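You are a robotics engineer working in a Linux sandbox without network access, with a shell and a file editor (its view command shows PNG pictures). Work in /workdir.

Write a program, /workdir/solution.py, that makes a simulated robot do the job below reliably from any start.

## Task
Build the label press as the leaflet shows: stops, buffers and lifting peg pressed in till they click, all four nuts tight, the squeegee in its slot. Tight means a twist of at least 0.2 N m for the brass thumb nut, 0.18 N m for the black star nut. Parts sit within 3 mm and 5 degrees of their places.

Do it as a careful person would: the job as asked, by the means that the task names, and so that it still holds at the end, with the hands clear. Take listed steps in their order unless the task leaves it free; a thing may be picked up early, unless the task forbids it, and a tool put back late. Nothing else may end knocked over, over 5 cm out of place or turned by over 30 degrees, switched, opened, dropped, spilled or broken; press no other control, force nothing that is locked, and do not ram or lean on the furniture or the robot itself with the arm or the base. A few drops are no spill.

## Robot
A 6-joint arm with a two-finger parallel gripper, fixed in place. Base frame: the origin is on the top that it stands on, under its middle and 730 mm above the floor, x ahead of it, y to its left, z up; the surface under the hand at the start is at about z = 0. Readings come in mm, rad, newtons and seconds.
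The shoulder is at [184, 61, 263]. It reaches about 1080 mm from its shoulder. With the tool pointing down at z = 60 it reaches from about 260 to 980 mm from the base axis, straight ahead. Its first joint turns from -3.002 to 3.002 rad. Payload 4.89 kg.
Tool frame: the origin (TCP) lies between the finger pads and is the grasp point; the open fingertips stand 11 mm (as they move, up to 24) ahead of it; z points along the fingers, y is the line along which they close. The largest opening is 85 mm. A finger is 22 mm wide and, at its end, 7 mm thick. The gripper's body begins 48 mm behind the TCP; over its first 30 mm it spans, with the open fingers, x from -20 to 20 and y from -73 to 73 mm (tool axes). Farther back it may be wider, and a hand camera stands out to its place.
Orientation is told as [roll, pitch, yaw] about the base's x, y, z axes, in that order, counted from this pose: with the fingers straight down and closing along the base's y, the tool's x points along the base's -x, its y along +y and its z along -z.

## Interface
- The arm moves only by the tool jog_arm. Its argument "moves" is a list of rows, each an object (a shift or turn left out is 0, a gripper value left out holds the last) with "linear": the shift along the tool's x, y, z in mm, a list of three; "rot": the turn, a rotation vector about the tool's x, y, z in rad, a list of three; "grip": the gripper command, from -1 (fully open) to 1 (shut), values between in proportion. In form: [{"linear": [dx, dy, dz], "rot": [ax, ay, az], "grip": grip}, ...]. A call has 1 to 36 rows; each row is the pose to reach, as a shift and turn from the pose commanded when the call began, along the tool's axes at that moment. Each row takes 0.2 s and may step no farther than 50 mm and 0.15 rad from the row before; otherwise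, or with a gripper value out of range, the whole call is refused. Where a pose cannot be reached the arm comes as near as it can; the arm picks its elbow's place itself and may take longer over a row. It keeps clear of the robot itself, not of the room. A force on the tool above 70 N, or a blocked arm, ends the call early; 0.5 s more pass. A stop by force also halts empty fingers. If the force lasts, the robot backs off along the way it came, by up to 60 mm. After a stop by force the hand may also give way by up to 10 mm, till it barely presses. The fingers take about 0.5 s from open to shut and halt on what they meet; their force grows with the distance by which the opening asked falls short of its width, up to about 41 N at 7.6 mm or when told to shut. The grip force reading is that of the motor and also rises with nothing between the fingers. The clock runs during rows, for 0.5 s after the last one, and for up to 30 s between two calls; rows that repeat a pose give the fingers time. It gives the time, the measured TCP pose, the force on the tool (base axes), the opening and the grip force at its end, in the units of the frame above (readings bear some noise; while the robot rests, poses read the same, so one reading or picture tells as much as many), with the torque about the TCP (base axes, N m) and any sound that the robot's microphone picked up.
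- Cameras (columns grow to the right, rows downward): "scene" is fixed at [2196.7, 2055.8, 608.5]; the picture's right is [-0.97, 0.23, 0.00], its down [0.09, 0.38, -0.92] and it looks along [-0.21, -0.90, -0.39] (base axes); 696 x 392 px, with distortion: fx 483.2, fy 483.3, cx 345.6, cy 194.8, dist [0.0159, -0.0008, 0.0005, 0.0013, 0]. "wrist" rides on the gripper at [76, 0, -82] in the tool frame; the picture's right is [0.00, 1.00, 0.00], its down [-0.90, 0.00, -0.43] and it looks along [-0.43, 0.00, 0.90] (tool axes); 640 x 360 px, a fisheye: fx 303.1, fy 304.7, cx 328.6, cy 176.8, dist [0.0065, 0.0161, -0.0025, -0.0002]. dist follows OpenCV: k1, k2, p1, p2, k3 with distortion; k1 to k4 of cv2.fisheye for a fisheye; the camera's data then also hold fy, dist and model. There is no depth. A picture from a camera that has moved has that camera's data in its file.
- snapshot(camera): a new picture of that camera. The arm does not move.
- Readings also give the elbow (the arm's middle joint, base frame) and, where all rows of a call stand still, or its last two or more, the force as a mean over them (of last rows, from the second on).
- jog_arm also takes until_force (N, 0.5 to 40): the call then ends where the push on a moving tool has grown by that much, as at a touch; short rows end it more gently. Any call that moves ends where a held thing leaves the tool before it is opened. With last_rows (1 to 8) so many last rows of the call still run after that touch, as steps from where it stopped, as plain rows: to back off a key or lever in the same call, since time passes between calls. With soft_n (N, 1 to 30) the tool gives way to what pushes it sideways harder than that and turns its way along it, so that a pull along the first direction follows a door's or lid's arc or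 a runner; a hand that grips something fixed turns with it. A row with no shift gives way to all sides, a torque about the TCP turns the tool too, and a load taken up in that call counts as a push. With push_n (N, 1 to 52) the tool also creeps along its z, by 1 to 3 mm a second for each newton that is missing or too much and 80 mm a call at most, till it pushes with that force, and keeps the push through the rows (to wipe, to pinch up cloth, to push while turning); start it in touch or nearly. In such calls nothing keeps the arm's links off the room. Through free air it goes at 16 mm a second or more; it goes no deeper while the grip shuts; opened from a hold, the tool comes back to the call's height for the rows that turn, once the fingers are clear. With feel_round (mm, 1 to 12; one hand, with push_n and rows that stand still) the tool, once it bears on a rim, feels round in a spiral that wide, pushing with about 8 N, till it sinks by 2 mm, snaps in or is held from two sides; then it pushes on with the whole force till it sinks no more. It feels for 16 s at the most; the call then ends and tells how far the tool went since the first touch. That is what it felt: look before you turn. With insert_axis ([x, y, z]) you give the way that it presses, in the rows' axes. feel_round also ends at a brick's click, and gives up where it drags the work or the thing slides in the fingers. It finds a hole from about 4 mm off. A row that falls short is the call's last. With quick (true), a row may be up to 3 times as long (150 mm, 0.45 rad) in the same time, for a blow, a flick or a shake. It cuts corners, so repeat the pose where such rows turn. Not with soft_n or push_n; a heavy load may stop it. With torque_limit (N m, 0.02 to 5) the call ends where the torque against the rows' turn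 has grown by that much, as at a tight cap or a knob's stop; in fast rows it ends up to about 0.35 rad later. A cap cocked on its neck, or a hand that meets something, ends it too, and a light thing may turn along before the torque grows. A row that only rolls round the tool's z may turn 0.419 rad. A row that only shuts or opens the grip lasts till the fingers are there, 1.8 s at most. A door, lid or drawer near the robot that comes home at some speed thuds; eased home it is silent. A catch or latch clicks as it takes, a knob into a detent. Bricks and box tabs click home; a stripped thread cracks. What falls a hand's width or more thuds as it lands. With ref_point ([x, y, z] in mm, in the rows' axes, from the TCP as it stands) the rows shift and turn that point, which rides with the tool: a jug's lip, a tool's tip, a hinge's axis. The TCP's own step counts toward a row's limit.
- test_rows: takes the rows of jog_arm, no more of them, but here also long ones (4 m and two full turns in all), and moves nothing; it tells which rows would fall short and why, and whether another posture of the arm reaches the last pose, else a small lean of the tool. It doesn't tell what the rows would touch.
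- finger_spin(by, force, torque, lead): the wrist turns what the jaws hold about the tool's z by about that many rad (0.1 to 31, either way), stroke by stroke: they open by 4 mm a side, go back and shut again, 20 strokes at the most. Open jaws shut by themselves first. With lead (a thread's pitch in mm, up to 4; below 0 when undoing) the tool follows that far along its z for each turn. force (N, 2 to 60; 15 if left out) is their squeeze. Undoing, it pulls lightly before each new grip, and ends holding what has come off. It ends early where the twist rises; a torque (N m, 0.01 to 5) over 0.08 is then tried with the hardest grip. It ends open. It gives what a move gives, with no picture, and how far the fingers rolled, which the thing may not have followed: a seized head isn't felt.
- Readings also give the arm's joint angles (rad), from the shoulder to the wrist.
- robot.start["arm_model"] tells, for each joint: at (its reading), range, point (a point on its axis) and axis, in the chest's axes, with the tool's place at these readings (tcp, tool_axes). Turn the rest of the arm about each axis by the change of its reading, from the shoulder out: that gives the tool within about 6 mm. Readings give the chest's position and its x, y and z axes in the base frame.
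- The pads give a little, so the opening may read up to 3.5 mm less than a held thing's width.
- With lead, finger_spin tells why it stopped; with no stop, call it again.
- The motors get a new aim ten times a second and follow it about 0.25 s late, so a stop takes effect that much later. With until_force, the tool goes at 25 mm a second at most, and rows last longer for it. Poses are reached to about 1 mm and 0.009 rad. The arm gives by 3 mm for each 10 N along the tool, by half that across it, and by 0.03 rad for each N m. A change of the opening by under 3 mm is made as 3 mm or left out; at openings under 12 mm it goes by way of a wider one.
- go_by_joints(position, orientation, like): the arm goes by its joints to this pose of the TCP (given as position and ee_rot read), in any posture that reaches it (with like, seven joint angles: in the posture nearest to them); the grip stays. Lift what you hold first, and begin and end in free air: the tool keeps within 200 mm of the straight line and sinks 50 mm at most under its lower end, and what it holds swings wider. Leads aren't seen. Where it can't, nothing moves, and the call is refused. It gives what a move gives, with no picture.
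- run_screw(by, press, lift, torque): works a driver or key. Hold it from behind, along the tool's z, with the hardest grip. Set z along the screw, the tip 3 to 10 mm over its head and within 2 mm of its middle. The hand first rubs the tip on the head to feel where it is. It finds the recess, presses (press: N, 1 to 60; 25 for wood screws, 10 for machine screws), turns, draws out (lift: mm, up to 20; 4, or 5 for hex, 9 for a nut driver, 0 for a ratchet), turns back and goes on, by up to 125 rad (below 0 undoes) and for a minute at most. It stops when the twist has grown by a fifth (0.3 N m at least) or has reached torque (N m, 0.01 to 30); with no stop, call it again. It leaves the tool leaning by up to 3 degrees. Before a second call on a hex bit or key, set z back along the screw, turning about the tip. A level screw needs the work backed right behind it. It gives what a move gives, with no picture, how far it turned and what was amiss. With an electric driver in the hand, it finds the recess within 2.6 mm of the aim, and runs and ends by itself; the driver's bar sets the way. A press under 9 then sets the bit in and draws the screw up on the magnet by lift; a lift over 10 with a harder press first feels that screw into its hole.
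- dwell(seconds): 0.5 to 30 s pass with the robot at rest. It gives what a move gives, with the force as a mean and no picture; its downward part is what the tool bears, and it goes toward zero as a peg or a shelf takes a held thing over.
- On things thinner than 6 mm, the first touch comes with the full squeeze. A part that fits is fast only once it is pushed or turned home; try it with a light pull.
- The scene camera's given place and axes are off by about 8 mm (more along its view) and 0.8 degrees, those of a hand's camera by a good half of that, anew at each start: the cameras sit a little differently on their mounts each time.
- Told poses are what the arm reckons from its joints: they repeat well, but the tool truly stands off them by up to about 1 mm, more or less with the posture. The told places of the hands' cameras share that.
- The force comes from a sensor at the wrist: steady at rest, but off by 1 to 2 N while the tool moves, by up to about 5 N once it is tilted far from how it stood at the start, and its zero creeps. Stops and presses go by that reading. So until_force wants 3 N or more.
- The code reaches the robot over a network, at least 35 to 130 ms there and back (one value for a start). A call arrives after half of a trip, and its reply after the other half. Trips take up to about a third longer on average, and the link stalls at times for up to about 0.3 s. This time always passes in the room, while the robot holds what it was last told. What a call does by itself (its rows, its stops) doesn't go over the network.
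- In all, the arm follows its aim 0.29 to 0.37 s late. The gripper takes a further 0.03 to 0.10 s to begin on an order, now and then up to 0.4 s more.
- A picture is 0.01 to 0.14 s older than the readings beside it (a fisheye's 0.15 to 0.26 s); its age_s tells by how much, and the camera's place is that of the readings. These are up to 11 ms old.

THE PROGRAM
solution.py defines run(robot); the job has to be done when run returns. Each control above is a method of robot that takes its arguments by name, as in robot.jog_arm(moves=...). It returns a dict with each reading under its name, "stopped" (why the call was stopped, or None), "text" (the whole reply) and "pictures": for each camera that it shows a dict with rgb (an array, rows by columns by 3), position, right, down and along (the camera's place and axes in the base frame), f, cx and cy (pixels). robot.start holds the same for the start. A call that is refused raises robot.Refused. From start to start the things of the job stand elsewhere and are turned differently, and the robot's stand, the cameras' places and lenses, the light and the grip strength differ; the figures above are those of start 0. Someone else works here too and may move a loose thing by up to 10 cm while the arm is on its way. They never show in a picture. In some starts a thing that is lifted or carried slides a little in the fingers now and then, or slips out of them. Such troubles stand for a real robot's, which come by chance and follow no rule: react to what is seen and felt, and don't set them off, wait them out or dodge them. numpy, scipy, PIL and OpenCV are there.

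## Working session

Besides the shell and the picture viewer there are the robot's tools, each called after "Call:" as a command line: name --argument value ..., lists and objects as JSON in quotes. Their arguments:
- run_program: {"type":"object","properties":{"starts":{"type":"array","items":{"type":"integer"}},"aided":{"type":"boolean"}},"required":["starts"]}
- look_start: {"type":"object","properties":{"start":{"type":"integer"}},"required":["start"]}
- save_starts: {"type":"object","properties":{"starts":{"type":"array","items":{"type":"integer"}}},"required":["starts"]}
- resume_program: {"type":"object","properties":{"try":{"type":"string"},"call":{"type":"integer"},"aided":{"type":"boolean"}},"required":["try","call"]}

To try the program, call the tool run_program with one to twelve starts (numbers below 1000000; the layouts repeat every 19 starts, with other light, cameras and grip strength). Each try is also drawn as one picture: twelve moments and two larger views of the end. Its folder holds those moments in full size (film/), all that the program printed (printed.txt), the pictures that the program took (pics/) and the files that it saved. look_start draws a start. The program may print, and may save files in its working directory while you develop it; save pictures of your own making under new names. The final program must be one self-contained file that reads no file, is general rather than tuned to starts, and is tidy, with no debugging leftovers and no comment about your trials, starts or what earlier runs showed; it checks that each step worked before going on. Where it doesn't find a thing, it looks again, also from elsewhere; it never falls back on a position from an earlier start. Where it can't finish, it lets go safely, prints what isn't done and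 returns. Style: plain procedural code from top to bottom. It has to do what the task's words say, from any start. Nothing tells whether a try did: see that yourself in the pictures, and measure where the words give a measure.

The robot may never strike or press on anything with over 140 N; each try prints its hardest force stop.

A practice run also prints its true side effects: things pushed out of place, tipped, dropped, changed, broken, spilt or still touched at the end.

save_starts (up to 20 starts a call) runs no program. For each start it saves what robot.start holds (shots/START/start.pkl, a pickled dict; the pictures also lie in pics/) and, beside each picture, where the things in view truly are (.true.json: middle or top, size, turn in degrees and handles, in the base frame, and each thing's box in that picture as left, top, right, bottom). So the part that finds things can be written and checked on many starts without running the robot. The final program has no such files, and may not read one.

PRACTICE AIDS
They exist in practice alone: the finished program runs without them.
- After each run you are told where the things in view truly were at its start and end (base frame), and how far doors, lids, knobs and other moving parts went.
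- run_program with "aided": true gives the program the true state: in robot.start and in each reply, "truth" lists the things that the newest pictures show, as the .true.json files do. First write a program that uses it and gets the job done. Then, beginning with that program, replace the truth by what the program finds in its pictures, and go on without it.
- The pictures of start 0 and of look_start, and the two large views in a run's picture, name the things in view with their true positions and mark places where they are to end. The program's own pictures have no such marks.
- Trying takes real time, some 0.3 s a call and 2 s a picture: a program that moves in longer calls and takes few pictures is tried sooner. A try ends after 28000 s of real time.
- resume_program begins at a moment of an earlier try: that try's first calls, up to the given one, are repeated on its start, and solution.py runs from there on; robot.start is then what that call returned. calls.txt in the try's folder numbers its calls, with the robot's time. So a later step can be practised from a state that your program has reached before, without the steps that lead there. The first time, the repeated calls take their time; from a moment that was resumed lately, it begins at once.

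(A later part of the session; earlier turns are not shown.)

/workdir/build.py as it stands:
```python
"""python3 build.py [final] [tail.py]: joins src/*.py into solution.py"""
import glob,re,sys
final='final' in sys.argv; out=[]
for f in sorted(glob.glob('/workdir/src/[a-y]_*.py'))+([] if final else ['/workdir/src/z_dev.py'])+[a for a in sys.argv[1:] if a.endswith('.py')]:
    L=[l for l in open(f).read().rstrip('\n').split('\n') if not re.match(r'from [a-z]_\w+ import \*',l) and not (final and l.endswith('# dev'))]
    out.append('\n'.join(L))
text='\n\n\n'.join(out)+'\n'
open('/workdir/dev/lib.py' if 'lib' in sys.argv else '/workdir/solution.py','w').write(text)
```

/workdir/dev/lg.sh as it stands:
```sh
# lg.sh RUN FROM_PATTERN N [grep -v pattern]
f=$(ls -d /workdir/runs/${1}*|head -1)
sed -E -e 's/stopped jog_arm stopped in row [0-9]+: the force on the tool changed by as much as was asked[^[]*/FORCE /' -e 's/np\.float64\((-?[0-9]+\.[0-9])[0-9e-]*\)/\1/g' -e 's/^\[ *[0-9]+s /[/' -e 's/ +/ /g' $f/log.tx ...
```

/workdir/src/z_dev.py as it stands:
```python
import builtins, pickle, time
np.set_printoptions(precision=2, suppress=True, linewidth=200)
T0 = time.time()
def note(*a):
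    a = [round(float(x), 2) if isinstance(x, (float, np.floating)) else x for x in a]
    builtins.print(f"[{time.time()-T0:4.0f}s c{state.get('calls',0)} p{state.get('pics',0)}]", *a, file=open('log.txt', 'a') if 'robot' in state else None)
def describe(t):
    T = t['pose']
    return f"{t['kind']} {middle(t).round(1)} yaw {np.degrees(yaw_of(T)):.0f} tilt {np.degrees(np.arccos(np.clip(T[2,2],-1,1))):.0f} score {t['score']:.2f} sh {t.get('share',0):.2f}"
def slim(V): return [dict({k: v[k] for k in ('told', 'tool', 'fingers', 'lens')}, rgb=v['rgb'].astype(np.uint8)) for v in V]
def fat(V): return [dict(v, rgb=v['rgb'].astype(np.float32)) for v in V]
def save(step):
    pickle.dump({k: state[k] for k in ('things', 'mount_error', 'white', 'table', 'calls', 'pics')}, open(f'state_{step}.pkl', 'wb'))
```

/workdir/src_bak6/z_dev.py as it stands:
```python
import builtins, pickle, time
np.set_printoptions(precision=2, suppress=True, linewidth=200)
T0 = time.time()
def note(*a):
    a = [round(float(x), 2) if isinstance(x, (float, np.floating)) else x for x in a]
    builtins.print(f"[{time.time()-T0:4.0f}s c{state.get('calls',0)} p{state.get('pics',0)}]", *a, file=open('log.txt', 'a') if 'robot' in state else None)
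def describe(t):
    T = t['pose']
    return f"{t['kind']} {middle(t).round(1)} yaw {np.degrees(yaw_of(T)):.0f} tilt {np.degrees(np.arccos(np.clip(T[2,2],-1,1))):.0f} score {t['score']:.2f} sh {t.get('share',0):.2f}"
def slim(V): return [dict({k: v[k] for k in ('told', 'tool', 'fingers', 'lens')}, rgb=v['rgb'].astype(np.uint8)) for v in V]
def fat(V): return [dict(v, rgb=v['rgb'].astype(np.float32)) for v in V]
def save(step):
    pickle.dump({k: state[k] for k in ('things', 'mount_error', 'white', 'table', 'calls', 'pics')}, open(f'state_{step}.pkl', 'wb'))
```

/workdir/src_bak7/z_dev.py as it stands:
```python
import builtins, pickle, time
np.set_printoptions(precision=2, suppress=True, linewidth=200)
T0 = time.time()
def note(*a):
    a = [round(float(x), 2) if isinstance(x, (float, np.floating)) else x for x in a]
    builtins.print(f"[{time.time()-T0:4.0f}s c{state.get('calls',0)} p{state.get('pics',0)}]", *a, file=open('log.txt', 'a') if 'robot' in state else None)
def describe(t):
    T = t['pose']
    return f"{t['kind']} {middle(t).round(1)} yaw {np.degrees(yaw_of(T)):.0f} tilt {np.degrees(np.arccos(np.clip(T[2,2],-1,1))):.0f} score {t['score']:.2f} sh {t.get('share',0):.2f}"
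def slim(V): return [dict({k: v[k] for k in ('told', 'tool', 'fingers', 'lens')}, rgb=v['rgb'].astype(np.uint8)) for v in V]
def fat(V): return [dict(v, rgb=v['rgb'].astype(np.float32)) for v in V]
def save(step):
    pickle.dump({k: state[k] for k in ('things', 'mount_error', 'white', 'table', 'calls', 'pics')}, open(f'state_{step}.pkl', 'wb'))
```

View /workdir/dev/v.png

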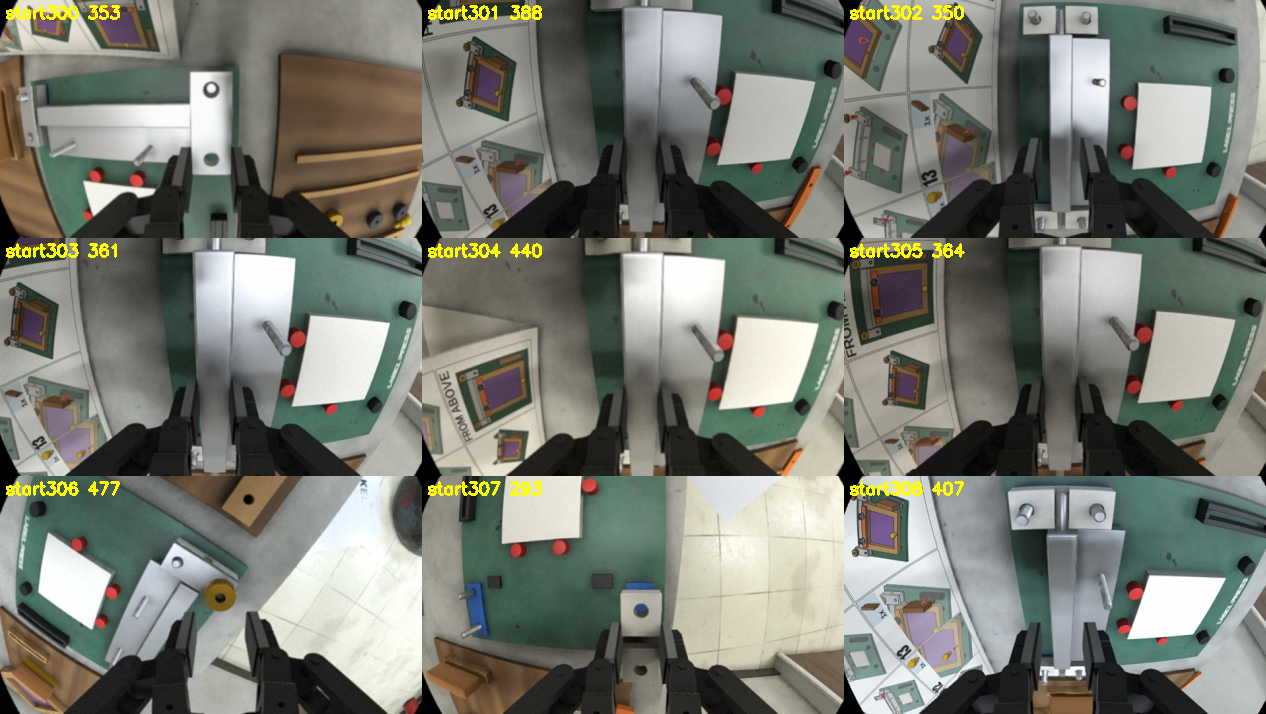

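Call:
run_program --starts '[309,310,311,312,313,314]'

```text
start 309: the program ran to its end; ended at 1683 s after 571 calls; force stops 0; side effects: none; picture: runs/069_start309/film.png
truly, at the start (base frame, mm): press base middle [442.0, -439.0, 26.0], turned 90.0 degrees; blue shim middle [417.0, -229.0, 19.0], turned 90.0 degrees; white bearing block middle [323.0, -238.0, 16.0], turned -68.0 degrees; keeper plate middle [417.0, -109.0, 21.0], turned 90.0 degrees; blue shim middle [417.0, -169.0, 19.0], turned 90.0 degrees; white bearing block middle [314.0, -56.0, 16.0], turned 0.0 degrees; keeper plate middle [417.0, -49.0, 21.0], turned 90.0 degrees; hinge bar middle [531.0, -749.0, 31.0], turned -98.0 degrees; label screen middle [313.0, -847.0, 18.0], turned 154.0 degrees; orange clamp strip middle [614.0, -739.0, 9.0], turned -91.0 degrees; small squeegee middle [358.0, -671.0, 38.0], turned 89.0 degrees; red lay stop middle [532.0, -233.0, 16.0], turned -168.0 degrees; red lay stop middle [478.0, -266.0, 16.0], turned 110.0 degrees; red lay stop middle [562.0, -161.0, 22.0], turned 90.0 degrees; black buffer middle [354.0, -89.0, 18.0], turned 0.0 degrees; black buffer middle [334.0, -160.0, 18.0], turned 0.0 degrees
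truly, at the end (base frame, mm): press base middle [441.0, -438.0, 26.0], turned 90.0 degrees; blue shim middle [345.0, -539.0, 16.0], turned 90.0 degrees; white bearing block middle [347.0, -336.0, 26.0], turned -90.0 degrees; keeper plate middle [347.0, -336.0, 37.0], turned 90.0 degrees; blue shim middle [347.0, -336.0, 16.0], turned 90.0 degrees; white bearing block middle [345.0, -538.0, 26.0], turned -90.0 degrees; keeper plate middle [345.0, -538.0, 37.0], turned 90.0 degrees; hinge bar middle [364.0, -438.0, 41.0], turned 90.0 degrees; label screen middle [461.0, -439.0, 36.0], turned 90.0 degrees; orange clamp strip middle [377.0, -438.0, 49.0], turned -90.0 degrees; small squeegee middle [507.0, -331.0, 43.0], turned 90.0 degrees; brass thumb nut middle [324.0, -538.0, 49.0], turned 55.0 degrees; brass thumb nut middle [325.0, -336.0, 49.0], turned 54.0 degrees; black star nut middle [377.0, -483.0, 61.0], turned 37.0 degrees; black star nut middle [377.0, -393.0, 61.0], turned -63.0 degrees; yellow lifting peg middle [545.0, -439.0, 52.0], turned 67.0 degrees
truly, parts that move: white proof box left lid wing turns from 90 (shut) to 0 (open) degrees: 0 at the start, 0 to 0 on the way, 0 at the end; white proof box lid flap turns from 90 (shut) to 0 (open) degrees: 0 at the start, 0 to 0 on the way, 0 at the end; white proof box lid turns from 90 (shut) to 0 (open) degrees: 0 at the start, 0 to 0 on the way, 0 at the end; white proof box left back ear turns from 90 (shut) to 0 (open) degrees: 0 at the start, 0 to 0 on the way, 0 at the end
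strip: the fingers did not get the strip
The press is built.

start 310: the program ran to its end; ended at 1623 s after 539 calls; force stops 0; side effects: none; picture: runs/069_start310/film.png
truly, at the start (base frame, mm): press base middle [392.0, -439.0, 26.0], turned 90.0 degrees; blue shim middle [352.0, -240.0, 20.0], turned 87.0 degrees; white bearing block middle [266.0, -239.0, 16.0], turned -18.0 degrees; keeper plate middle [359.0, -120.0, 21.0], turned 87.0 degrees; blue shim middle [356.0, -180.0, 20.0], turned 87.0 degrees; white bearing block middle [267.0, -27.0, 16.0], turned -87.0 degrees; keeper plate middle [363.0, -61.0, 21.0], turned 87.0 degrees; hinge bar middle [475.0, -743.0, 31.0], turned 95.0 degrees; label screen middle [290.0, -842.0, 18.0], turned -142.0 degrees; orange clamp strip middle [542.0, -691.0, 20.0], turned 104.0 degrees; small squeegee middle [303.0, -654.0, 38.0], turned 95.0 degrees; red lay stop middle [496.0, -269.0, 22.0], turned 87.0 degrees; red lay stop middle [498.0, -225.0, 22.0], turned 87.0 degrees; red lay stop middle [501.0, -181.0, 22.0], turned 87.0 degrees; black buffer middle [503.0, -137.0, 23.0], turned 87.0 degrees; black buffer middle [481.0, -87.0, 18.0], turned -141.0 degrees
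truly, at the end (base frame, mm): press base middle [392.0, -437.0, 26.0], turned 89.0 degrees; white bearing block middle [295.0, -538.0, 26.0], turned 89.0 degrees; keeper plate middle [299.0, -335.0, 38.0], turned 90.0 degrees; white bearing block middle [298.0, -335.0, 26.0], turned -91.0 degrees; keeper plate middle [295.0, -537.0, 38.0], turned 89.0 degrees; hinge bar middle [314.0, -436.0, 41.0], turned 89.0 degrees; label screen middle [411.0, -438.0, 36.0], turned 89.0 degrees; orange clamp strip middle [328.0, -437.0, 49.0], turned 89.0 degrees; small squeegee middle [458.0, -332.0, 43.0], turned 89.0 degrees; brass thumb nut middle [276.0, -335.0, 49.0], turned 148.0 degrees; black star nut middle [328.0, -391.0, 61.0], turned 114.0 degrees; black star nut middle [327.0, -481.0, 61.0], turned -77.0 degrees; yellow lifting peg middle [495.0, -440.0, 52.0], turned 66.0 degrees; press leaflet middle [83.0, -455.0, 133.0], turned 85.0 degrees; fittings board middle [382.0, -152.0, 11.0], turned 87.0 degrees; screen board middle [393.0, -751.0, 12.0], turned 95.0 degrees
truly, parts that move: white proof box left side turns from 90 (shut) to 0 (open) degrees: 0 at the start, 0 to 0 on the way, 0 at the end; white proof box left lid wing turns from 90 (shut) to 0 (open) degrees: 0 at the start, 0 to 0 on the way, 0 at the end; white proof box lid flap turns from 90 (shut) to 0 (open) degrees: 0 at the start, 0 to 0 on the way, 0 at the end; white proof box lid turns from 90 (shut) to 0 (open) degrees: 0 at the start, 0 to 0 on the way, 0 at the end; white proof box front wall turns from 90 (shut) to 0 (open) degrees: -0 at the start, -0 to -0 on the way, -0 at the end
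The press is built.

start 311: the program ran to its end; ended at 1684 s after 586 calls; force stops 1, the hardest at 70 N; side effects: none; picture: runs/069_start311/film.png
truly, at the start (base frame, mm): press base middle [442.0, -439.0, 26.0], turned 90.0 degrees; blue shim middle [390.0, -228.0, 19.0], turned 84.0 degrees; white bearing block middle [323.0, -230.0, 16.0], turned 159.0 degrees; keeper plate middle [402.0, -109.0, 21.0], turned 84.0 degrees; blue shim middle [396.0, -168.0, 19.0], turned 84.0 degrees; white bearing block middle [318.0, -75.0, 16.0], turned 174.0 degrees; keeper plate middle [408.0, -49.0, 21.0], turned 84.0 degrees; hinge bar middle [520.0, -739.0, 31.0], turned 87.0 degrees; label screen middle [331.0, -852.0, 18.0], turned -108.0 degrees; orange clamp strip middle [594.0, -798.0, 21.0], turned 105.0 degrees; small squeegee middle [363.0, -626.0, 38.0], turned 87.0 degrees; red lay stop middle [532.0, -262.0, 22.0], turned 84.0 degrees; red lay stop middle [512.0, -200.0, 16.0], turned 1.0 degrees; red lay stop middle [487.0, -17.0, 16.0], turned -93.0 degrees; black buffer middle [550.0, -87.0, 23.0], turned 84.0 degrees; brass thumb nut middle [473.0, -236.0, 17.0], turned 84.0 degrees
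truly, at the end (base frame, mm): press base middle [442.0, -437.0, 26.0], turned 89.0 degrees; white bearing block middle [349.0, -335.0, 26.0], turned -91.0 degrees; keeper plate middle [348.0, -336.0, 37.0], turned 89.0 degrees; white bearing block middle [346.0, -538.0, 26.0], turned -90.0 degrees; keeper plate middle [346.0, -537.0, 37.0], turned 89.0 degrees; hinge bar middle [365.0, -437.0, 41.0], turned 89.0 degrees; label screen middle [462.0, -437.0, 36.0], turned 89.0 degrees; orange clamp strip middle [378.0, -436.0, 49.0], turned 89.0 degrees; small squeegee middle [508.0, -332.0, 43.0], turned 89.0 degrees; brass thumb nut middle [326.0, -335.0, 49.0], turned -97.0 degrees; black star nut middle [379.0, -392.0, 61.0], turned -14.0 degrees; black star nut middle [378.0, -482.0, 61.0], turned 165.0 degrees; yellow lifting peg middle [546.0, -438.0, 52.0], turned -23.0 degrees; press leaflet middle [125.0, -407.0, 133.0], turned 86.0 degrees; fittings board middle [424.0, -141.0, 10.0], turned 84.0 degrees; screen board middle [437.0, -735.0, 11.0], turned 87.0 degrees
truly, parts that move: white proof box left lid wing turns from 90 (shut) to 0 (open) degrees: 0 at the start, 0 to 0 on the way, 0 at the end; white proof box left back ear turns from 90 (shut) to 0 (open) degrees: 0 at the start, 0 to 0 on the way, 0 at the end; white proof box left side turns from 90 (shut) to 0 (open) degrees: 0 at the start, 0 to 0 on the way, 0 at the end
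star nut: the star nut is not where it was
lifting peg: the lifting peg is not where it was put
The press is built.

start 312: the program ran to its end; ended at 1805 s after 622 calls; force stops 0; side effects: none; picture: runs/069_start312/film.png
truly, at the start (base frame, mm): press base middle [392.0, -439.0, 26.0], turned 90.0 degrees; blue shim middle [362.0, -220.0, 20.0], turned 90.0 degrees; white bearing block middle [289.0, -229.0, 16.0], turned -160.0 degrees; keeper plate middle [362.0, -100.0, 21.0], turned 90.0 degrees; blue shim middle [362.0, -160.0, 20.0], turned 90.0 degrees; white bearing block middle [275.0, -75.0, 16.0], turned 180.0 degrees; keeper plate middle [363.0, -40.0, 21.0], turned 90.0 degrees; hinge bar middle [494.0, -757.0, 31.0], turned 100.0 degrees; label screen middle [293.0, -865.0, 18.0], turned -150.0 degrees; orange clamp strip middle [556.0, -775.0, 21.0], turned 94.0 degrees; small squeegee middle [388.0, -661.0, 38.0], turned 59.0 degrees; red lay stop middle [479.0, -153.0, 16.0], turned 67.0 degrees; red lay stop middle [429.0, -190.0, 16.0], turned 115.0 degrees; red lay stop middle [463.0, -65.0, 16.0], turned 108.0 degrees; black buffer middle [467.0, -209.0, 18.0], turned 120.0 degrees; black buffer middle [507.0, -65.0, 23.0], turned 90.0 degrees
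truly, at the end (base frame, mm): press base middle [392.0, -437.0, 26.0], turned 89.0 degrees; blue shim middle [296.0, -537.0, 17.0], turned 89.0 degrees; white bearing block middle [298.0, -334.0, 26.0], turned -91.0 degrees; keeper plate middle [299.0, -335.0, 38.0], turned 89.0 degrees; blue shim middle [298.0, -335.0, 17.0], turned 89.0 degrees; white bearing block middle [296.0, -537.0, 26.0], turned 89.0 degrees; keeper plate middle [296.0, -536.0, 38.0], turned 89.0 degrees; hinge bar middle [314.0, -436.0, 41.0], turned 89.0 degrees; label screen middle [413.0, -436.0, 36.0], turned 90.0 degrees; orange clamp strip middle [328.0, -436.0, 49.0], turned 90.0 degrees; small squeegee middle [458.0, -332.0, 43.0], turned 89.0 degrees; brass thumb nut middle [277.0, -334.0, 50.0], turned -165.0 degrees; brass thumb nut middle [274.0, -536.0, 50.0], turned 162.0 degrees; black star nut middle [328.0, -481.0, 61.0], turned 49.0 degrees; black star nut middle [328.0, -391.0, 61.0], turned -126.0 degrees; yellow lifting peg middle [497.0, -437.0, 52.0], turned 59.0 degrees
truly, parts that move: white proof box left side turns from 90 (shut) to 0 (open) degrees: 0 at the start, 0 to 0 on the way, 0 at the end; white proof box left lid wing turns from 90 (shut) to 0 (open) degrees: 0 at the start, 0 to 0 on the way, 0 at the end; white proof box lid flap turns from 90 (shut) to 0 (open) degrees: 0 at the start, 0 to 0 on the way, 0 at the end; white proof box lid turns from 90 (shut) to 0 (open) degrees: 0 at the start, 0 to 0 on the way, 0 at the end; white proof box back wall turns from 90 (shut) to 0 (open) degrees: -0 at the start, -0 to -0 on the way, -0 at the end; white proof box front wall turns from 90 (shut) to 0 (open) degrees: -0 at the start, -0 to -0 on the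 way, -0 at the end
The press is built.

start 313: the program ran to its end; ended at 1600 s after 544 calls; force stops 0; side effects: none; picture: runs/069_start313/film.png
truly, at the start (base frame, mm): press base middle [392.0, -439.0, 26.0], turned 90.0 degrees; blue shim middle [366.0, -231.0, 20.0], turned 94.0 degrees; white bearing block middle [277.0, -203.0, 16.0], turned -176.0 degrees; keeper plate middle [357.0, -111.0, 21.0], turned 94.0 degrees; blue shim middle [362.0, -171.0, 20.0], turned 94.0 degrees; white bearing block middle [253.0, -125.0, 16.0], turned 99.0 degrees; keeper plate middle [352.0, -52.0, 21.0], turned 94.0 degrees; hinge bar middle [465.0, -784.0, 31.0], turned 81.0 degrees; label screen middle [265.0, -852.0, 18.0], turned -155.0 degrees; orange clamp strip middle [555.0, -743.0, 21.0], turned 98.0 degrees; small squeegee middle [320.0, -656.0, 38.0], turned 81.0 degrees; red lay stop middle [277.0, -269.0, 16.0], turned -134.0 degrees; red lay stop middle [465.0, -109.0, 16.0], turned -165.0 degrees; black buffer middle [502.0, -108.0, 23.0], turned 94.0 degrees; black buffer middle [410.0, -6.0, 18.0], turned 151.0 degrees; brass thumb nut middle [444.0, -165.0, 17.0], turned 94.0 degrees
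truly, at the end (base frame, mm): press base middle [392.0, -438.0, 26.0], turned 90.0 degrees; blue shim middle [295.0, -538.0, 17.0], turned 90.0 degrees; white bearing block middle [297.0, -538.0, 26.0], turned 90.0 degrees; keeper plate middle [297.0, -336.0, 38.0], turned 89.0 degrees; blue shim middle [297.0, -336.0, 17.0], turned 90.0 degrees; white bearing block middle [297.0, -337.0, 26.0], turned 90.0 degrees; keeper plate middle [296.0, -537.0, 38.0], turned 90.0 degrees; hinge bar middle [314.0, -438.0, 41.0], turned 90.0 degrees; label screen middle [411.0, -438.0, 36.0], turned 90.0 degrees; orange clamp strip middle [328.0, -437.0, 49.0], turned 90.0 degrees; small squeegee middle [458.0, -331.0, 43.0], turned 89.0 degrees; brass thumb nut middle [274.0, -538.0, 50.0], turned -96.0 degrees; brass thumb nut middle [276.0, -336.0, 50.0], turned 75.0 degrees; black star nut middle [328.0, -393.0, 61.0], turned 143.0 degrees; black star nut middle [328.0, -483.0, 61.0], turned 160.0 degrees; yellow lifting peg middle [495.0, -438.0, 53.0], turned 44.0 degrees
truly, parts that move: white proof box lid flap turns from 90 (shut) to 0 (open) degrees: 0 at the start, 0 to 0 on the way, 0 at the end
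The press is built.

start 314: the program ran to its end; ended at 1679 s after 583 calls; force stops 0; side effects: none; picture: runs/069_start314/film.png
truly, at the start (base frame, mm): press base middle [442.0, -439.0, 26.0], turned 90.0 degrees; blue shim middle [405.0, -215.0, 20.0], turned 91.0 degrees; white bearing block middle [325.0, -253.0, 16.0], turned -160.0 degrees; keeper plate middle [403.0, -95.0, 21.0], turned 91.0 degrees; blue shim middle [404.0, -155.0, 20.0], turned 91.0 degrees; white bearing block middle [313.0, -42.0, 16.0], turned 13.0 degrees; keeper plate middle [402.0, -35.0, 21.0], turned 91.0 degrees; hinge bar middle [428.0, -700.0, 31.0], turned -8.0 degrees; label screen middle [366.0, -865.0, 18.0], turned -78.0 degrees; orange clamp strip middle [591.0, -707.0, 19.0], turned 96.0 degrees; small squeegee middle [362.0, -634.0, 38.0], turned 90.0 degrees; red lay stop middle [494.0, -250.0, 16.0], turned 164.0 degrees; red lay stop middle [349.0, -187.0, 16.0], turned 161.0 degrees; red lay stop middle [520.0, -154.0, 16.0], turned -88.0 degrees; black buffer middle [520.0, -104.0, 18.0], turned 75.0 degrees; black buffer middle [548.0, -57.0, 23.0], turned 91.0 degrees
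truly, at the end (base frame, mm): press base middle [442.0, -438.0, 26.0], turned 89.0 degrees; blue shim middle [345.0, -538.0, 16.0], turned 89.0 degrees; white bearing block middle [348.0, -336.0, 26.0], turned -90.0 degrees; keeper plate middle [345.0, -538.0, 38.0], turned 90.0 degrees; blue shim middle [348.0, -335.0, 16.0], turned 89.0 degrees; white bearing block middle [345.0, -538.0, 26.0], turned 89.0 degrees; keeper plate middle [348.0, -336.0, 38.0], turned 90.0 degrees; hinge bar middle [364.0, -436.0, 41.0], turned 89.0 degrees; label screen middle [461.0, -438.0, 36.0], turned 89.0 degrees; orange clamp strip middle [377.0, -437.0, 49.0], turned 89.0 degrees; small squeegee middle [507.0, -332.0, 43.0], turned 89.0 degrees; brass thumb nut middle [323.0, -537.0, 50.0], turned 34.0 degrees; brass thumb nut middle [326.0, -335.0, 50.0], turned -110.0 degrees; black star nut middle [378.0, -391.0, 61.0], turned -116.0 degrees; black star nut middle [377.0, -481.0, 61.0], turned -41.0 degrees; yellow lifting peg middle [545.0, -440.0, 52.0], turned 56.0 degrees
truly, parts that move: white proof box left lid wing turns from 90 (shut) to 0 (open) degrees: 0 at the start, 0 to 0 on the way, 0 at the end; white proof box left side turns from 90 (shut) to 0 (open) degrees: 0 at the start, 0 to 0 on the way, 0 at the end; white proof box back wall turns from 90 (shut) to 0 (open) degrees: -0 at the start, -0 to -0 on the way, -0 at the end; white proof box lid turns from 90 (shut) to 0 (open) degrees: 0 at the start, 0 to 0 on the way, 0 at the end; white proof box lid flap turns from 90 (shut) to 0 (open) degrees: 0 at the start, 0 to 0 on the way, 0 at the end; white proof box right lid wing turns from 90 (shut) to 0 (open) degrees: 0 at the start, 0 to 0 on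 the way, 0 at the end; white proof box front wall turns from 90 (shut) to 0 (open) degrees: -0 at the start, -0 to -0 on the way, -0 at the end
The press is built.
```

```bash
cd /workdir; ls; ls runs | tail -20; bash dev/lg.sh 069_start311 "STEP 18" 60 "refit\|press " | cut -c1-220
```

```text
__pycache__
build.py
dev
pics
runs
shots
solution.py
src
src_bak1
src_bak2
src_bak3
src_bak4
src_bak5
src_bak6
src_bak7
start0
066_start223
066_start249
066_start268
067_start300
067_start301
067_start302
067_start303
067_start304
067_start305
067_start306
067_start307
067_start308
067_start309
068_start309
069_start309
069_start310
069_start311
069_start312
069_start313
069_start314
[c512 p100] STEP 18 ('lifting peg', 'screen', (84, 0, 18))
[c512 p100] plan lifting peg [ 464.5 -179.6 19.9] yaw -38 tilt 93 score 0.75 sh 0.86 (array([ 500., -640., 20.]), 22.0, -0.0)
[c516 p101] measure lifting peg [2.23 2.79 0. ] [ 0.14 0.2 12.22] 0.76 0.78 0.96
[c518 p101] pick short -0.08 [-0.4, -0.4, 0.1]
[c519 p101] gap 21.4 22.0 [-0.3, -0.5, 0.2]
[c526 p102] measure lifting peg [-0.74 1.21 -0.01] [-0.71 0. 82.93] 0.06 0.17 0.12
[c526 p102] MISHAP the lifting peg is not where it was put
[c536 p106] measure lifting peg [-0.87 1.61 0.03] [-3.69 -0.4 45.12] 0.06 0.18 0.11
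[c536 p106] search lifting peg [ 499.48 -622.31] 56.0 ['lifting peg [ 492.2 -621.4 20.3] yaw -90 tilt 93 score 0.75 sh 0.85']
[c536 p106] plan lifting peg [ 492.2 -621.4 20.3] yaw -90 tilt 93 score 0.75 sh 0.85 ('goal', 22.0, -0.0)
[c540 p107] measure lifting peg [-0.02 -0.5 0.01] [ -1.39 -0.08 -14.33] 0.69 0.71 0.94
[c542 p107] pick short 0.29 [-0.7, 1.4, -2.3]
[c543 p107] gap 21.1 22.0 [-1.0, 1.3, -1.7]
[c547 p108] measure lifting peg [-0.14 -0.44 0.19] [ 0.23 -0.25 -0. ] 0.86 0.94 0.85
[c549 p108] FORCE [564.2, -437.4, 84.7] [0.3, 0.9, 0.6]
[c549 p108] fit_in 0 (0, 0) left 9.35 depth -0.7 [0.3, 0.9, 0.6] [0.01, -0.22, 0.02]
[c559 p109] measure lifting peg [ 0.05 -0.19 -0.8 ] [4.14 0.47 0.01] 0.97 1.0 0.94
[c559 p109] STEP 19 ('squeegee', 'base', (65, 107, 14.0))
[c559 p109] plan squeegee [ 362.6 -625.7 46.7] yaw -3 tilt 0 score 0.64 sh 0.79 ('goal', 16.0, -0.0)
[c562 p110] measure squeegee [-0.23 -0.45 -0.01] [-8.88 3.36 7.5 ] 0.72 0.8 0.79
[c564 p110] pick short 0.12 [-0.4, -0.4, 0.5]
[c565 p110] gap 16.0 16.0 [-0.1, -0.9, 0.1]
[c569 p111] measure squeegee [0.03 0.96 0.02] [-0.23 1.9 -0.82] 0.76 0.96 0.63
[c571 p111] fit_in 0 (0, 0) left 0.04 depth -0.7 [0.3, -0.4, 1.7] [0.09, 0.15, 0.05]
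[c574 p112] measure squeegee [ 0.17 -0.03 -1.38] [3.17 6.85 3.38] 0.89 0.99 0.8
[c574 p112] hinge off [array([19.36, 2.21]), array([-95.75, 1.5 ])]
[c577 p113] measure strip [ 0.54 -0.24 0.06] [-16.24 -0.94 -3.39] 0.69 0.75 0.85
[c579 p113] pick short 0.31 [0.3, -0.4, 0.4]
[c580 p113] gap 19.9 20.0 [-1.0, -0.6, 0.9]
[c584 p114] hinge off [array([20.22, 0.76]), array([-94.89, 0.24])]
[c586 p114] final base [-0. -0. 0.]
[c586 p114] final shim [ -94.72 -100.67 14. ]
[c586 p114] final shim [-94.87 100.97 14. ]
[c586 p114] final stop [-28. 25. 14.]
[c586 p114] final stop [-28. -25. 14.]
[c586 p114] final stop [ 30. -53. 14.]
[c586 p114] final thumb nut [-117.12 -100.91 42.31]
[c586 p114] final thumb nut [-116.95 101.07 41.41]
[c586 p114] final buffer [104. -60. 14.]
[c586 p114] final buffer [104. 60. 14.]
[c586 p114] final star nut [-63.88 -45.96 52.71]
[c586 p114] final block [ -95.34 -101.28 19. ]
[c586 p114] final keeper [ -94.6 -100.82 33.8 ]
[c586 p114] final keeper [-95.47 100.75 33.8 ]
[c586 p114] final block [-94.76 101.2 19. ]
[c586 p114] final screen [20.22 0.76 26.71]
[c586 p114] final strip [-63.51 -0.34 44.77]
[c586 p114] final hinge bar [-94.89 0.24 18.7 ]
[c586 p114] final squeegee [ 65.17 106.97 14. ]
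[c586 p114] final star nut [-63.92 45.26 52.7 ]
[c586 p114] final lifting peg [104.22 0.95 44.71]
[c586 p114] END 20
```

```bash
cd /workdir; python3 build.py final; python3 dev/unused.py; grep -n "note(\|describe\|save\|pickle\|# dev\|open(" solution.py; wc -l solution.py; cp solution.py dev/sol_final_070.py; cp -r src src_bak8; sed -n 1,420p solution.py
```

```text
unused top ['run'] dups []
undefined set()
lines 1644 long []
1644 solution.py
"""Build the label press with one arm, guided by the wrist camera and the force sensor.

Lengths are in mm, angles in rad, poses are 4 x 4 matrices in the robot's base frame. Things are found by their
colour and outline, measured by fitting their edges, and gripped in a way that leaves the hand and the arm clear
both where a part is taken and where it goes.
"""
import functools

import cv2
import numpy as np
from numpy.linalg import inv
from scipy.spatial.transform import Rotation

X, Y, Z = np.eye(3)
state = {'mount_error': np.eye(4), 'white': np.ones(3), 'margin': 0}


# ---------------------------------------------------------------- poses

def pose(position=(0, 0, 0), turn=(0, 0, 0)):
    """A pose from a position and a rotation vector."""
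    T = np.eye(4)
    T[:3, :3] = cv2.Rodrigues(np.array(turn, float))[0]
    T[:3, 3] = position
    return T


def flat(x, y, z, yaw=0.0):
    return pose((x, y, z), (0, 0, yaw))


def shifted(T, shift):
    return pose(shift) @ T


def apply(T, points):
    return np.asarray(points, float) @ T[:3, :3].T + T[:3, 3]


def turn_of(T):
    return Rotation.from_matrix(T[:3, :3]).as_rotvec()


def yaw_of(T):
    return float(np.arctan2(T[1, 0], T[0, 0]))


def wrap(angle):
    return (angle + np.pi) % (2 * np.pi) - np.pi


def size(v):
    return np.linalg.norm(v, axis=-1)


def dot(a, b):
    return (a * b).sum(-1)


def unit(v):
    return v / (size(v)[..., None] + 1e-12)


def swing(a, b):
    """The shortest turn that takes the direction a to the direction b."""
    axis = np.cross(a, b)
    return unit(axis) * np.arctan2(size(axis), a @ b)


def grid(*axes):
    return np.stack(np.meshgrid(*axes, indexing='ij'), -1).reshape(-1, len(axes)).astype(float)


# ---------------------------------------------------------------- shapes: lists of (sort, pose, half sizes)

def box(x0, x1, y0, y1, z0, z1, sort='box'):
    return sort, pose(((x0 + x1) / 2, (y0 + y1) / 2, (z0 + z1) / 2)), np.abs([x1 - x0, y1 - y0, z1 - z0]) / 2


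def rod(x, y, z0, z1, radius, sort='rod'):
    return sort, pose((x, y, (z0 + z1) / 2)), np.array([radius, radius, (z1 - z0) / 2])


def hole(x, y, z0, z1, radius):
    return rod(x, y, z0, z1, radius, 'hole')


def moved(shape, T):
    return [(sort, T @ place, half) for sort, place, half in shape]


def solids(shape):
    return [solid for solid in shape if solid[0] != 'hole']


def unpack(shape):
    sorts, places, halves = zip(*shape)
    places = np.array(places)
    return np.array(['box' not in sort for sort in sorts]), places[:, None, :3, 3], places[:, :3, :3], np.array(halves)[:, None]


def distances(shape, points):
    """For each solid and point, their distance; it is below zero inside the solid."""
    if not solids(shape):
        return np.full((1, len(points)), 1e3)
    is_round, middles, axes, halves = unpack(solids(shape))
    p = np.abs((points - middles) @ axes)
    p[is_round, :, 0] = np.hypot(p[is_round, :, 0], p[is_round, :, 1])
    p[is_round, :, 1] = 0
    p -= halves
    return size(np.maximum(p, 0)) + np.minimum(p.max(-1), 0)


def near(shape, point, reach):
    """The solids of a shape that may come within reach of a point."""
    return [solid for solid in solids(shape) if size(solid[1][:3, 3] - point) - size(solid[2]) < reach]


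def blocked(shape, points, eye, grow=0.0):
    """For each solid and point, whether the solid lies between the point and the eye."""
    is_round, middles, axes, halves = unpack(shape)
    start, step = (points - middles) @ axes, (eye - points) @ axes + 1e-9
    a, b = (-halves - grow - start) / step, (halves + grow - start) / step
    enter, leave = np.minimum(a, b).max(-1), np.maximum(a, b).min(-1)
    p, q = start[is_round, :, :2], step[is_round, :, :2]
    qq, pq = (q * q).sum(-1), (p * q).sum(-1)
    root = np.sqrt(np.maximum(pq * pq - qq * ((p * p).sum(-1) - (halves[is_round, :, 0] + grow) ** 2), 0))
    enter[is_round] = np.maximum(enter[is_round], (-pq - root) / qq)
    leave[is_round] = np.minimum(leave[is_round], (-pq + root) / qq)
    return (enter < leave) & (leave > 0) & (enter < 1)


def hull(solid):
    """The corners of a box, or points round the two rims of a rod."""
    sort, place, half = solid
    if 'box' in sort:
        return apply(place, grid((-1, 1), (-1, 1), (-1, 1)) * half)
    angle, end = grid(np.arange(16) * np.pi / 8, (-1, 1)).T
    return apply(place, np.c_[np.cos(angle), np.sin(angle), end] * half)


def corners(shape):
    return np.concatenate([hull(solid) for solid in solids(shape)])


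def skin(shape, pitch):
    """Points on the faces of a shape's boxes."""
    points = []
    for _, place, half in shape:
        cloud = grid(*(np.linspace(-1, 1, int(np.ceil(2 * h / pitch)) + 1) for h in half))
        points.append(apply(place, cloud[np.abs(cloud).max(1) == 1] * half))
    return np.concatenate(points)


def fingertip(gap):
    """How far the fingertips stand ahead of the TCP at an opening."""
    return float(np.interp(gap, [0, 17, 30, 43, 64, 85], [24.0, 24.1, 23.5, 21.9, 18.0, 11.0]))


def finger_shape(gap):
    """The two fingers in the tool's frame: first their ends, then the links behind them."""
    tip, h = fingertip(gap), gap / 2
    links = ((11, h, h + 7.5, 40, 0), (9, h + 4, h + 14, 60, 18), (14, h + 2, h + 27, 65, 34),
             (19, max(h - 8, min(h, 7)), h + 32, 70, 44))
    return [box(-half, half, side * inner, side * outer, tip - back, tip - front)
            for half, inner, outer, back, front in links for side in (-1, 1)]


HAND_BODY = [box(-21, 21, -73, 73, -80, -46), box(-39, 39, -45, 45, -145, -76), box(39, 96, -25, 25, -125, -68)]


# ---------------------------------------------------------------- the things of the job

DECK = 14.0
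ROUNDING = {'rounded box': 3.5, 'rounded rod': 1.5, 'pointed rod': 2.5}
PEG_HOLES = [(-28, -25), (-28, 25), (30, -53), (104, -60), (104, 60)]
RACK_HOLES = [(120, 44 * k - 110) for k in range(6)]
SIDES = (-1, 1)
LEAFLET_LEAN = pose(turn=(0, -0.465, 0))
TABLE = [box(-540, 210, -600, 600, -25, 0)]


def plate(thickness):
    return [box(-33, 33, -13, 13, 0, thickness)] + [hole(22 * k, 0, 0, thickness, 4.6) for k in SIDES]


def knob(radius, bore):
    return [rod(0, 0, 6, 16, radius), rod(0, 0, 0, 6, 7), hole(0, 0, 0, 16, bore)]


def trough(x0, x1, y0, y1, z0, z1, wall, end):
    return [box(x0, x1, y0, y0 + wall, z0, z1), box(x0, x1, y1 - wall, y1, z0, z1),
            box(x0, x0 + end, y0 + wall, y1 - wall, z0, z1), box(x1 - end, x1, y0 + wall, y1 - wall, z0, z1)]


SHAPES = {
    'base': [box(-135, 135, -125, 125, 2, DECK), box(-20, 75, -45, 45, DECK, 24)]
    + trough(14.4, 115.6, 98.4, 115.6, DECK, 28, 5, 4) + [hole(x, y, 4, DECK, 4.05) for x, y in PEG_HOLES]
    + [solid for k in SIDES for solid in (box(-68, -54, 55 * k, 75 * k, DECK, 18.5),
                                          rod(-117, 101 * k, DECK, 51.2, 3.8), rod(-73, 101 * k, DECK, 45, 3.5))],
    'fittings board': [box(-150, 150, -135, 135, 0, 9), box(105, 135, -130, 130, 9, 21),
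                       box(-51, -43, -115, 115, 9, 17), box(-7, 1, -115, 115, 9, 17)]
    + [hole(x, y, 9, 21, 4.6) for x, y in RACK_HOLES],
    'screen board': [box(-170, 170, -135, 135, 0, 9)] + trough(-131, -29, 96, 114, 9, 23, 5.2, 4)
    + [box(134, 166, 56 * k, 64 * k, 9, 17) for k in SIDES],
    'leaflet': moved([box(-3, 0, -210, 210, 0, 304)], LEAFLET_LEAN),
    'stop': [rod(0, 0, 0, 11, 6.85), rod(0, 0, -8.7, 0, 3.8, 'pointed rod')],
    'buffer': [rod(0, 0, 0, 13, 9, 'rounded rod'), rod(0, 0, -8.7, 0, 3.8, 'pointed rod')],
    'lifting peg': [rod(0, 0, 11.7, 23.7, 11, 'rounded rod'), rod(0, 0, 0, 11.7, 7.5), rod(0, 0, -9.5, 0, 3.8)],
    'shim': plate(5),
    'keeper': plate(8),
    'block': [box(4.5 * k, 33 * k, -13, 13, 0, 14.8) for k in SIDES] + [box(-4.5, 4.5, -13, 13, 0, 6)]
    + [hole(22 * k, 0, 0, 14.8, 4.6) for k in SIDES],
    'hinge bar': [box(-9.7, 9.7, -85, 85, 0, 19.7), box(9.7, 45, -85, 85, 0, 8)] + [rod(31, 45 * k, 8, 43.3, 3) for k in SIDES]
    + moved([rod(0, 10.3, -110.5, -85, 3.6), rod(0, 10.3, 85, 110.5, 3.6)], pose(turn=(np.pi / 2, 0, 0))),
    'thumb nut': knob(12.7, 4.1),
    'star nut': knob(12.6, 3.1),
    'screen': [box(-73, 73, -63, 63, 0, 1)] + trough(-95, 95, -85, 85, 0, 18, 22, 22)
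    + [hole(-84, 45 * k, 0, 18, 3.6) for k in SIDES] + [hole(84, 0, 0, 18, 4.1)],
    'strip': [box(-10, 10, -75, 75, 0, 8)] + [hole(0, 45 * k, 0, 8, 3.55) for k in SIDES],
    'squeegee': [box(-45, 45, -8, 8, 17.5, 58, 'rounded box'), box(-45, 45, -2.9, 2.9, 0, 17.5)],
}

# How many there are of each part, and its colour.
PARTS = {'stop': (3, 'red'), 'buffer': (2, 'dark'), 'shim': (2, 'blue'), 'block': (2, 'light'),
         'hinge bar': (1, 'light'), 'keeper': (2, 'light'), 'thumb nut': (2, 'yellow'), 'screen': (1, 'purple'),
         'strip': (1, 'orange'), 'star nut': (2, 'dark'), 'lifting peg': (1, 'yellow'), 'squeegee': (1, 'tan')}
PEGS = ('stop', 'buffer', 'lifting peg')
NUTS = ('thumb nut', 'star nut')
ROUND = PEGS + NUTS
HINGED = ('hinge bar', 'screen', 'strip', 'star nut', 'lifting peg')
PITCH = {'thumb nut': 1.25, 'star nut': 1.0}

# The things that show their colour only in part: the colour, where it shows, and what covers it.
MARKS = {'base': ('green', SHAPES['base'][:1], SHAPES['base'][1:6]),
         'fittings board': ('brown', SHAPES['fittings board'][:1], []),
         'screen board': ('brown', SHAPES['screen board'][:1], []),
         'screen': ('purple', SHAPES['screen'][:1], []),
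         'squeegee': ('tan', SHAPES['squeegee'][:1], [])}

# The turns that take a part from upright to the other ways in which it can come to rest.
ON_END, ON_SIDE, UPSIDE_DOWN = (0, np.pi / 2, 0), (np.pi / 2, 0, 0), (np.pi, 0, 0)
ON_SHANK = (0, 1.1, 0)
TUMBLES = {**{kind: (ON_END, UPSIDE_DOWN) for kind in NUTS}, **{kind: (ON_END, UPSIDE_DOWN, ON_SHANK) for kind in PEGS},
           'block': (ON_SIDE, UPSIDE_DOWN), 'keeper': (ON_SIDE,), 'strip': (ON_END,), 'squeegee': (ON_SIDE, ON_END)}

# The steps in the leaflet's order: the part, the thing that it goes on, and its place on that thing.
STEPS = (
    [('stop', 'base', (x, y, DECK)) for x, y in PEG_HOLES[:3]]
    + [('buffer', 'base', (x, y, DECK)) for x, y in PEG_HOLES[3:]]
    + [('shim', 'base', (-95, 101 * k, DECK)) for k in SIDES]
    + [('block', 'base', (-95, 101 * k, 19)) for k in SIDES]
    + [('hinge bar', 'base', (-95, 0, 18.7))]
    + [('keeper', 'base', (-95, 101 * k, 33.8)) for k in SIDES]
    + [('thumb nut', 'base', (-117, 101 * k, 41.8)) for k in SIDES]
    + [('screen', 'hinge bar', (115, 0, 8)), ('strip', 'hinge bar', (31, 0, 26))]
    + [('star nut', 'hinge bar', (31, 45 * k, 34)) for k in SIDES]
    + [('lifting peg', 'screen', (84, 0, 18)), ('squeegee', 'base', (65, 107, DECK))]
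)

# For each part: how high over its place it first meets the press, and from how high it may be left to slide home.
ENTRY = {'stop': (8.7, 5), 'buffer': (8.7, 5), 'lifting peg': (9.5, 5.5), 'shim': (37.2, 3), 'block': (32.2, 2),
         'hinge bar': (15, 0), 'keeper': (17.4, 2), 'thumb nut': (9.4, 0), 'screen': (35.3, 0), 'strip': (17.3, 1),
         'star nut': (9.4, 0), 'squeegee': (14, 0)}


def bottom(kind, T):
    """The height of what a part rests on; a peg that stands upright rests on its shoulder."""
    return T[2, 3] if kind in PEGS and T[2, 2] > 0.9 else corners(moved(SHAPES[kind], T))[:, 2].min()


def rests(kind):
    """The poses in which a thing can rest on the level z = 0, the upright one first."""
    tumbled = [pose(turn=turn) for turn in TUMBLES.get(kind, ())]
    return [np.eye(4)] + [shifted(T, -bottom(kind, T) * Z) for T in tumbled]


def span_of(kind):
    return size(corners(SHAPES[kind])[:, :2]).max()


def middle(thing):
    return apply(thing['pose'], SHAPES[thing['kind']][0][1][:3, 3] * Z)


def shape_of(*group):
    return [solid for thing in group for solid in moved(SHAPES[thing['kind']], thing['pose'])]


# ---------------------------------------------------------------- camera

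MOUNT = pose((76.5, 0, -82.5), (0, -0.4467, 0)) @ flat(0, 0, 0, np.pi / 2)


def make_view(picture, tool_pose, gap):
    told = np.eye(4)
    told[:3, :3] = Rotation.from_matrix(np.c_[picture['right'], picture['down'], picture['along']]).as_matrix()
    told[:3, 3] = picture['position']
    return {'rgb': picture['rgb'].astype(np.float32), 'told': told, 'tool': tool_pose,
            'fingers': moved(finger_shape(gap) + HAND_BODY[:1], tool_pose),
            'lens': (picture['f'], picture['fy'], picture['cx'], picture['cy'], picture['dist'])}


def camera(view):
    return view['told'] @ state['mount_error']


def bend(k, angle):
    square = angle * angle
    return 1 + square * (k[0] + square * (k[1] + square * (k[2] + square * k[3])))


def to_pixels(view, q):
    """The pixels of points given in the camera's frame."""
    fx, fy, cx, cy, k = view['lens']
    r = np.hypot(q[..., 0], q[..., 1]) + 1e-9
    angle = np.arctan2(r, q[..., 2])
    scale = angle * bend(k, angle) / r
    return np.stack([fx * scale * q[..., 0] + cx, fy * scale * q[..., 1] + cy], -1)


def project(view, points):
    return to_pixels(view, apply(inv(camera(view)), points))


def sight_lines(view, pixels):
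    fx, fy, cx, cy, k = view['lens']
    x, y = (pixels[..., 0] - cx) / fx, (pixels[..., 1] - cy) / fy
    angle = r = np.hypot(x, y) + 1e-9
    for _ in range(6):
        angle = r / bend(k, angle)
    return np.stack([np.sin(angle) * x / r, np.sin(angle) * y / r, np.cos(angle)], -1) @ camera(view)[:3, :3].T


def sample(image, pixels, how=cv2.INTER_LINEAR):
    return cv2.remap(image, pixels.astype(np.float32), None, how, borderMode=cv2.BORDER_REPLICATE)


def in_picture(view, pixels):
    rows, columns = view['rgb'].shape[:2]
    u, v = pixels[..., 0], pixels[..., 1]
    return (u > 4) & (u < columns - 5) & (v > 4) & (v < rows - 5) & (size(pixels - view['lens'][2:4]) < 320)


# ---------------------------------------------------------------- measuring by edges

def solid_edges(solid, eye, pitch):
    """Points along a solid's edges, each with the edge's direction and the normals of the two faces at it."""
    sort, place, half = solid
    eye = apply(inv(place), eye)

    def along(length):
        count = int(np.clip(2 * length / pitch, 2, 40))
        return (2 * np.arange(1, count + 1) / (count + 1) - 1) * length

    rows = []
    if 'box' in sort:
        for a, b, c in ((X, Y, Z), (Y, Z, X), (Z, X, Y)):
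            t, i, j = grid(along(half @ a), (-1, 1), (-1, 1)).T[..., None]
            rows.append((t * a + (i * b + j * c) * half, a + 0 * t, i * b, j * c))
    else:
        count = int(np.clip(2 * np.pi * half[0] / pitch, 20, 48))
        angle, end = grid(np.arange(count) * 2 * np.pi / count, (-1, 1)).T[..., None]
        out = np.cos(angle) * X + np.sin(angle) * Y
        rows.append(((out + end * Z) * half, np.cross(Z, out), end * Z, out if 'rod' in sort else end * Z))
        if 'rod' in sort and size(eye[:2]) > 2 * half[0]:
            toward, cosine = unit(eye * (1, 1, 0)), half[0] / size(eye[:2])
            t, side = grid(along(half[2]), (-1, 1)).T[..., None]
            out = cosine * toward + side * np.sqrt(1 - cosine ** 2) * np.cross(Z, toward)
            rows.append((out * half + t * Z, Z + 0 * t, out + 0.2 * toward, out - 0.2 * toward))
    points, ways, first, second = (np.concatenate(column) for column in zip(*rows))
    toward = unit(eye - points)
    faces = np.sort([(first * toward).sum(1), (second * toward).sum(1)], 0)
    keep = (faces[1] > 0) & ((faces[0] < 0) | (faces[0] > 0.08))
    if sort in ROUNDING:  # Only its outline shows.
        keep &= faces[0] < 0
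        out = unit(np.cross(ways, toward))
        out *= np.sign(dot(out, first + second))[:, None]
        points = points + ROUNDING[sort] * (dot(first, second) < 0.5)[:, None] * (out - first - second)
    return apply(place, points[keep]), ways[keep] @ place[:3, :3].T


def visible_edges(view, shape, T, others=()):
    """The points on a shape's edges that a view shows, their pixels, the edges' normals there, and their worth."""
    eye = camera(view)[:3, 3]
    shape = moved(shape, T)
    rows = [solid_edges(solid, eye, size(eye - T[:3, 3]) / 90) for solid in shape]
    points, ways = (np.concatenate(column) for column in zip(*rows))
    owner = np.repeat(np.arange(len(shape)), [len(row[0]) for row in rows])
    pixels = project(view, points)
    steps = project(view, points + 0.5 * ways) - pixels
    keep = in_picture(view, pixels) & (size(steps) > 0.12)
    points, pixels, steps, owner = points[keep], pixels[keep], steps[keep], owner[keep]
    is_hole = np.array([solid[0] == 'hole' for solid in shape])
    toward = unit(eye - points)
    covers = blocked(shape, points + 1.5 * toward * is_hole[owner, None], eye, 0.3)
    covers[owner, np.arange(len(owner))] = False
    keep = ~covers[~is_hole].any(0) & ~blocked(view['fingers'], points, eye, 1.2).any(0)
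    if others:
        keep &= ~blocked(solids(others), points + 2.5 * toward, eye, 0.6).any(0)
    worth = 1 / np.sqrt(np.bincount(owner[keep]) + 10)[owner[keep]]
    return apply(inv(T), points[keep]), pixels[keep], unit(steps[keep, ::-1] * (1, -1)), worth


def find_edges(view, pixels, normals, reach):
    """For each pixel, the offset along its normal to the likeliest edge, and that edge's strength."""
    steps = np.arange(-reach - 2, reach + 2.01, 0.5)
    across = normals[:, None, ::-1] * (1, -1)
    line = pixels[:, None] + steps[:, None] * normals[:, None]
    profile = sum(sample(view['rgb'], line + side * across, cv2.INTER_CUBIC) for side in (-1, 0, 1)) / 3
    slope = size(profile[:, 3:] + profile[:, 2:-1] - profile[:, 1:-2] - profile[:, :-3]) / 2
    steps = steps[1:-4] + 0.75
    left, peak, right = slope[:, :-2], slope[:, 1:-1], slope[:, 2:]
    score = np.where((peak >= left) & (peak > right), np.sqrt(peak) * np.exp(-(steps / reach) ** 2), 0)
    at = np.arange(len(score)), score.argmax(1)
    between = 0.5 * (left[at] - right[at]) / np.minimum(left[at] - 2 * peak[at] + right[at], -1e-6)
    return steps[at[1]] + 0.5 * np.clip(between, -1, 1), np.where(score[at] > 0, peak[at], 0)


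def fit(views, shape, T, slack, others=(), reaches=(4, 2.5, 1.5), axes=np.eye(3), calibrate=False):
```

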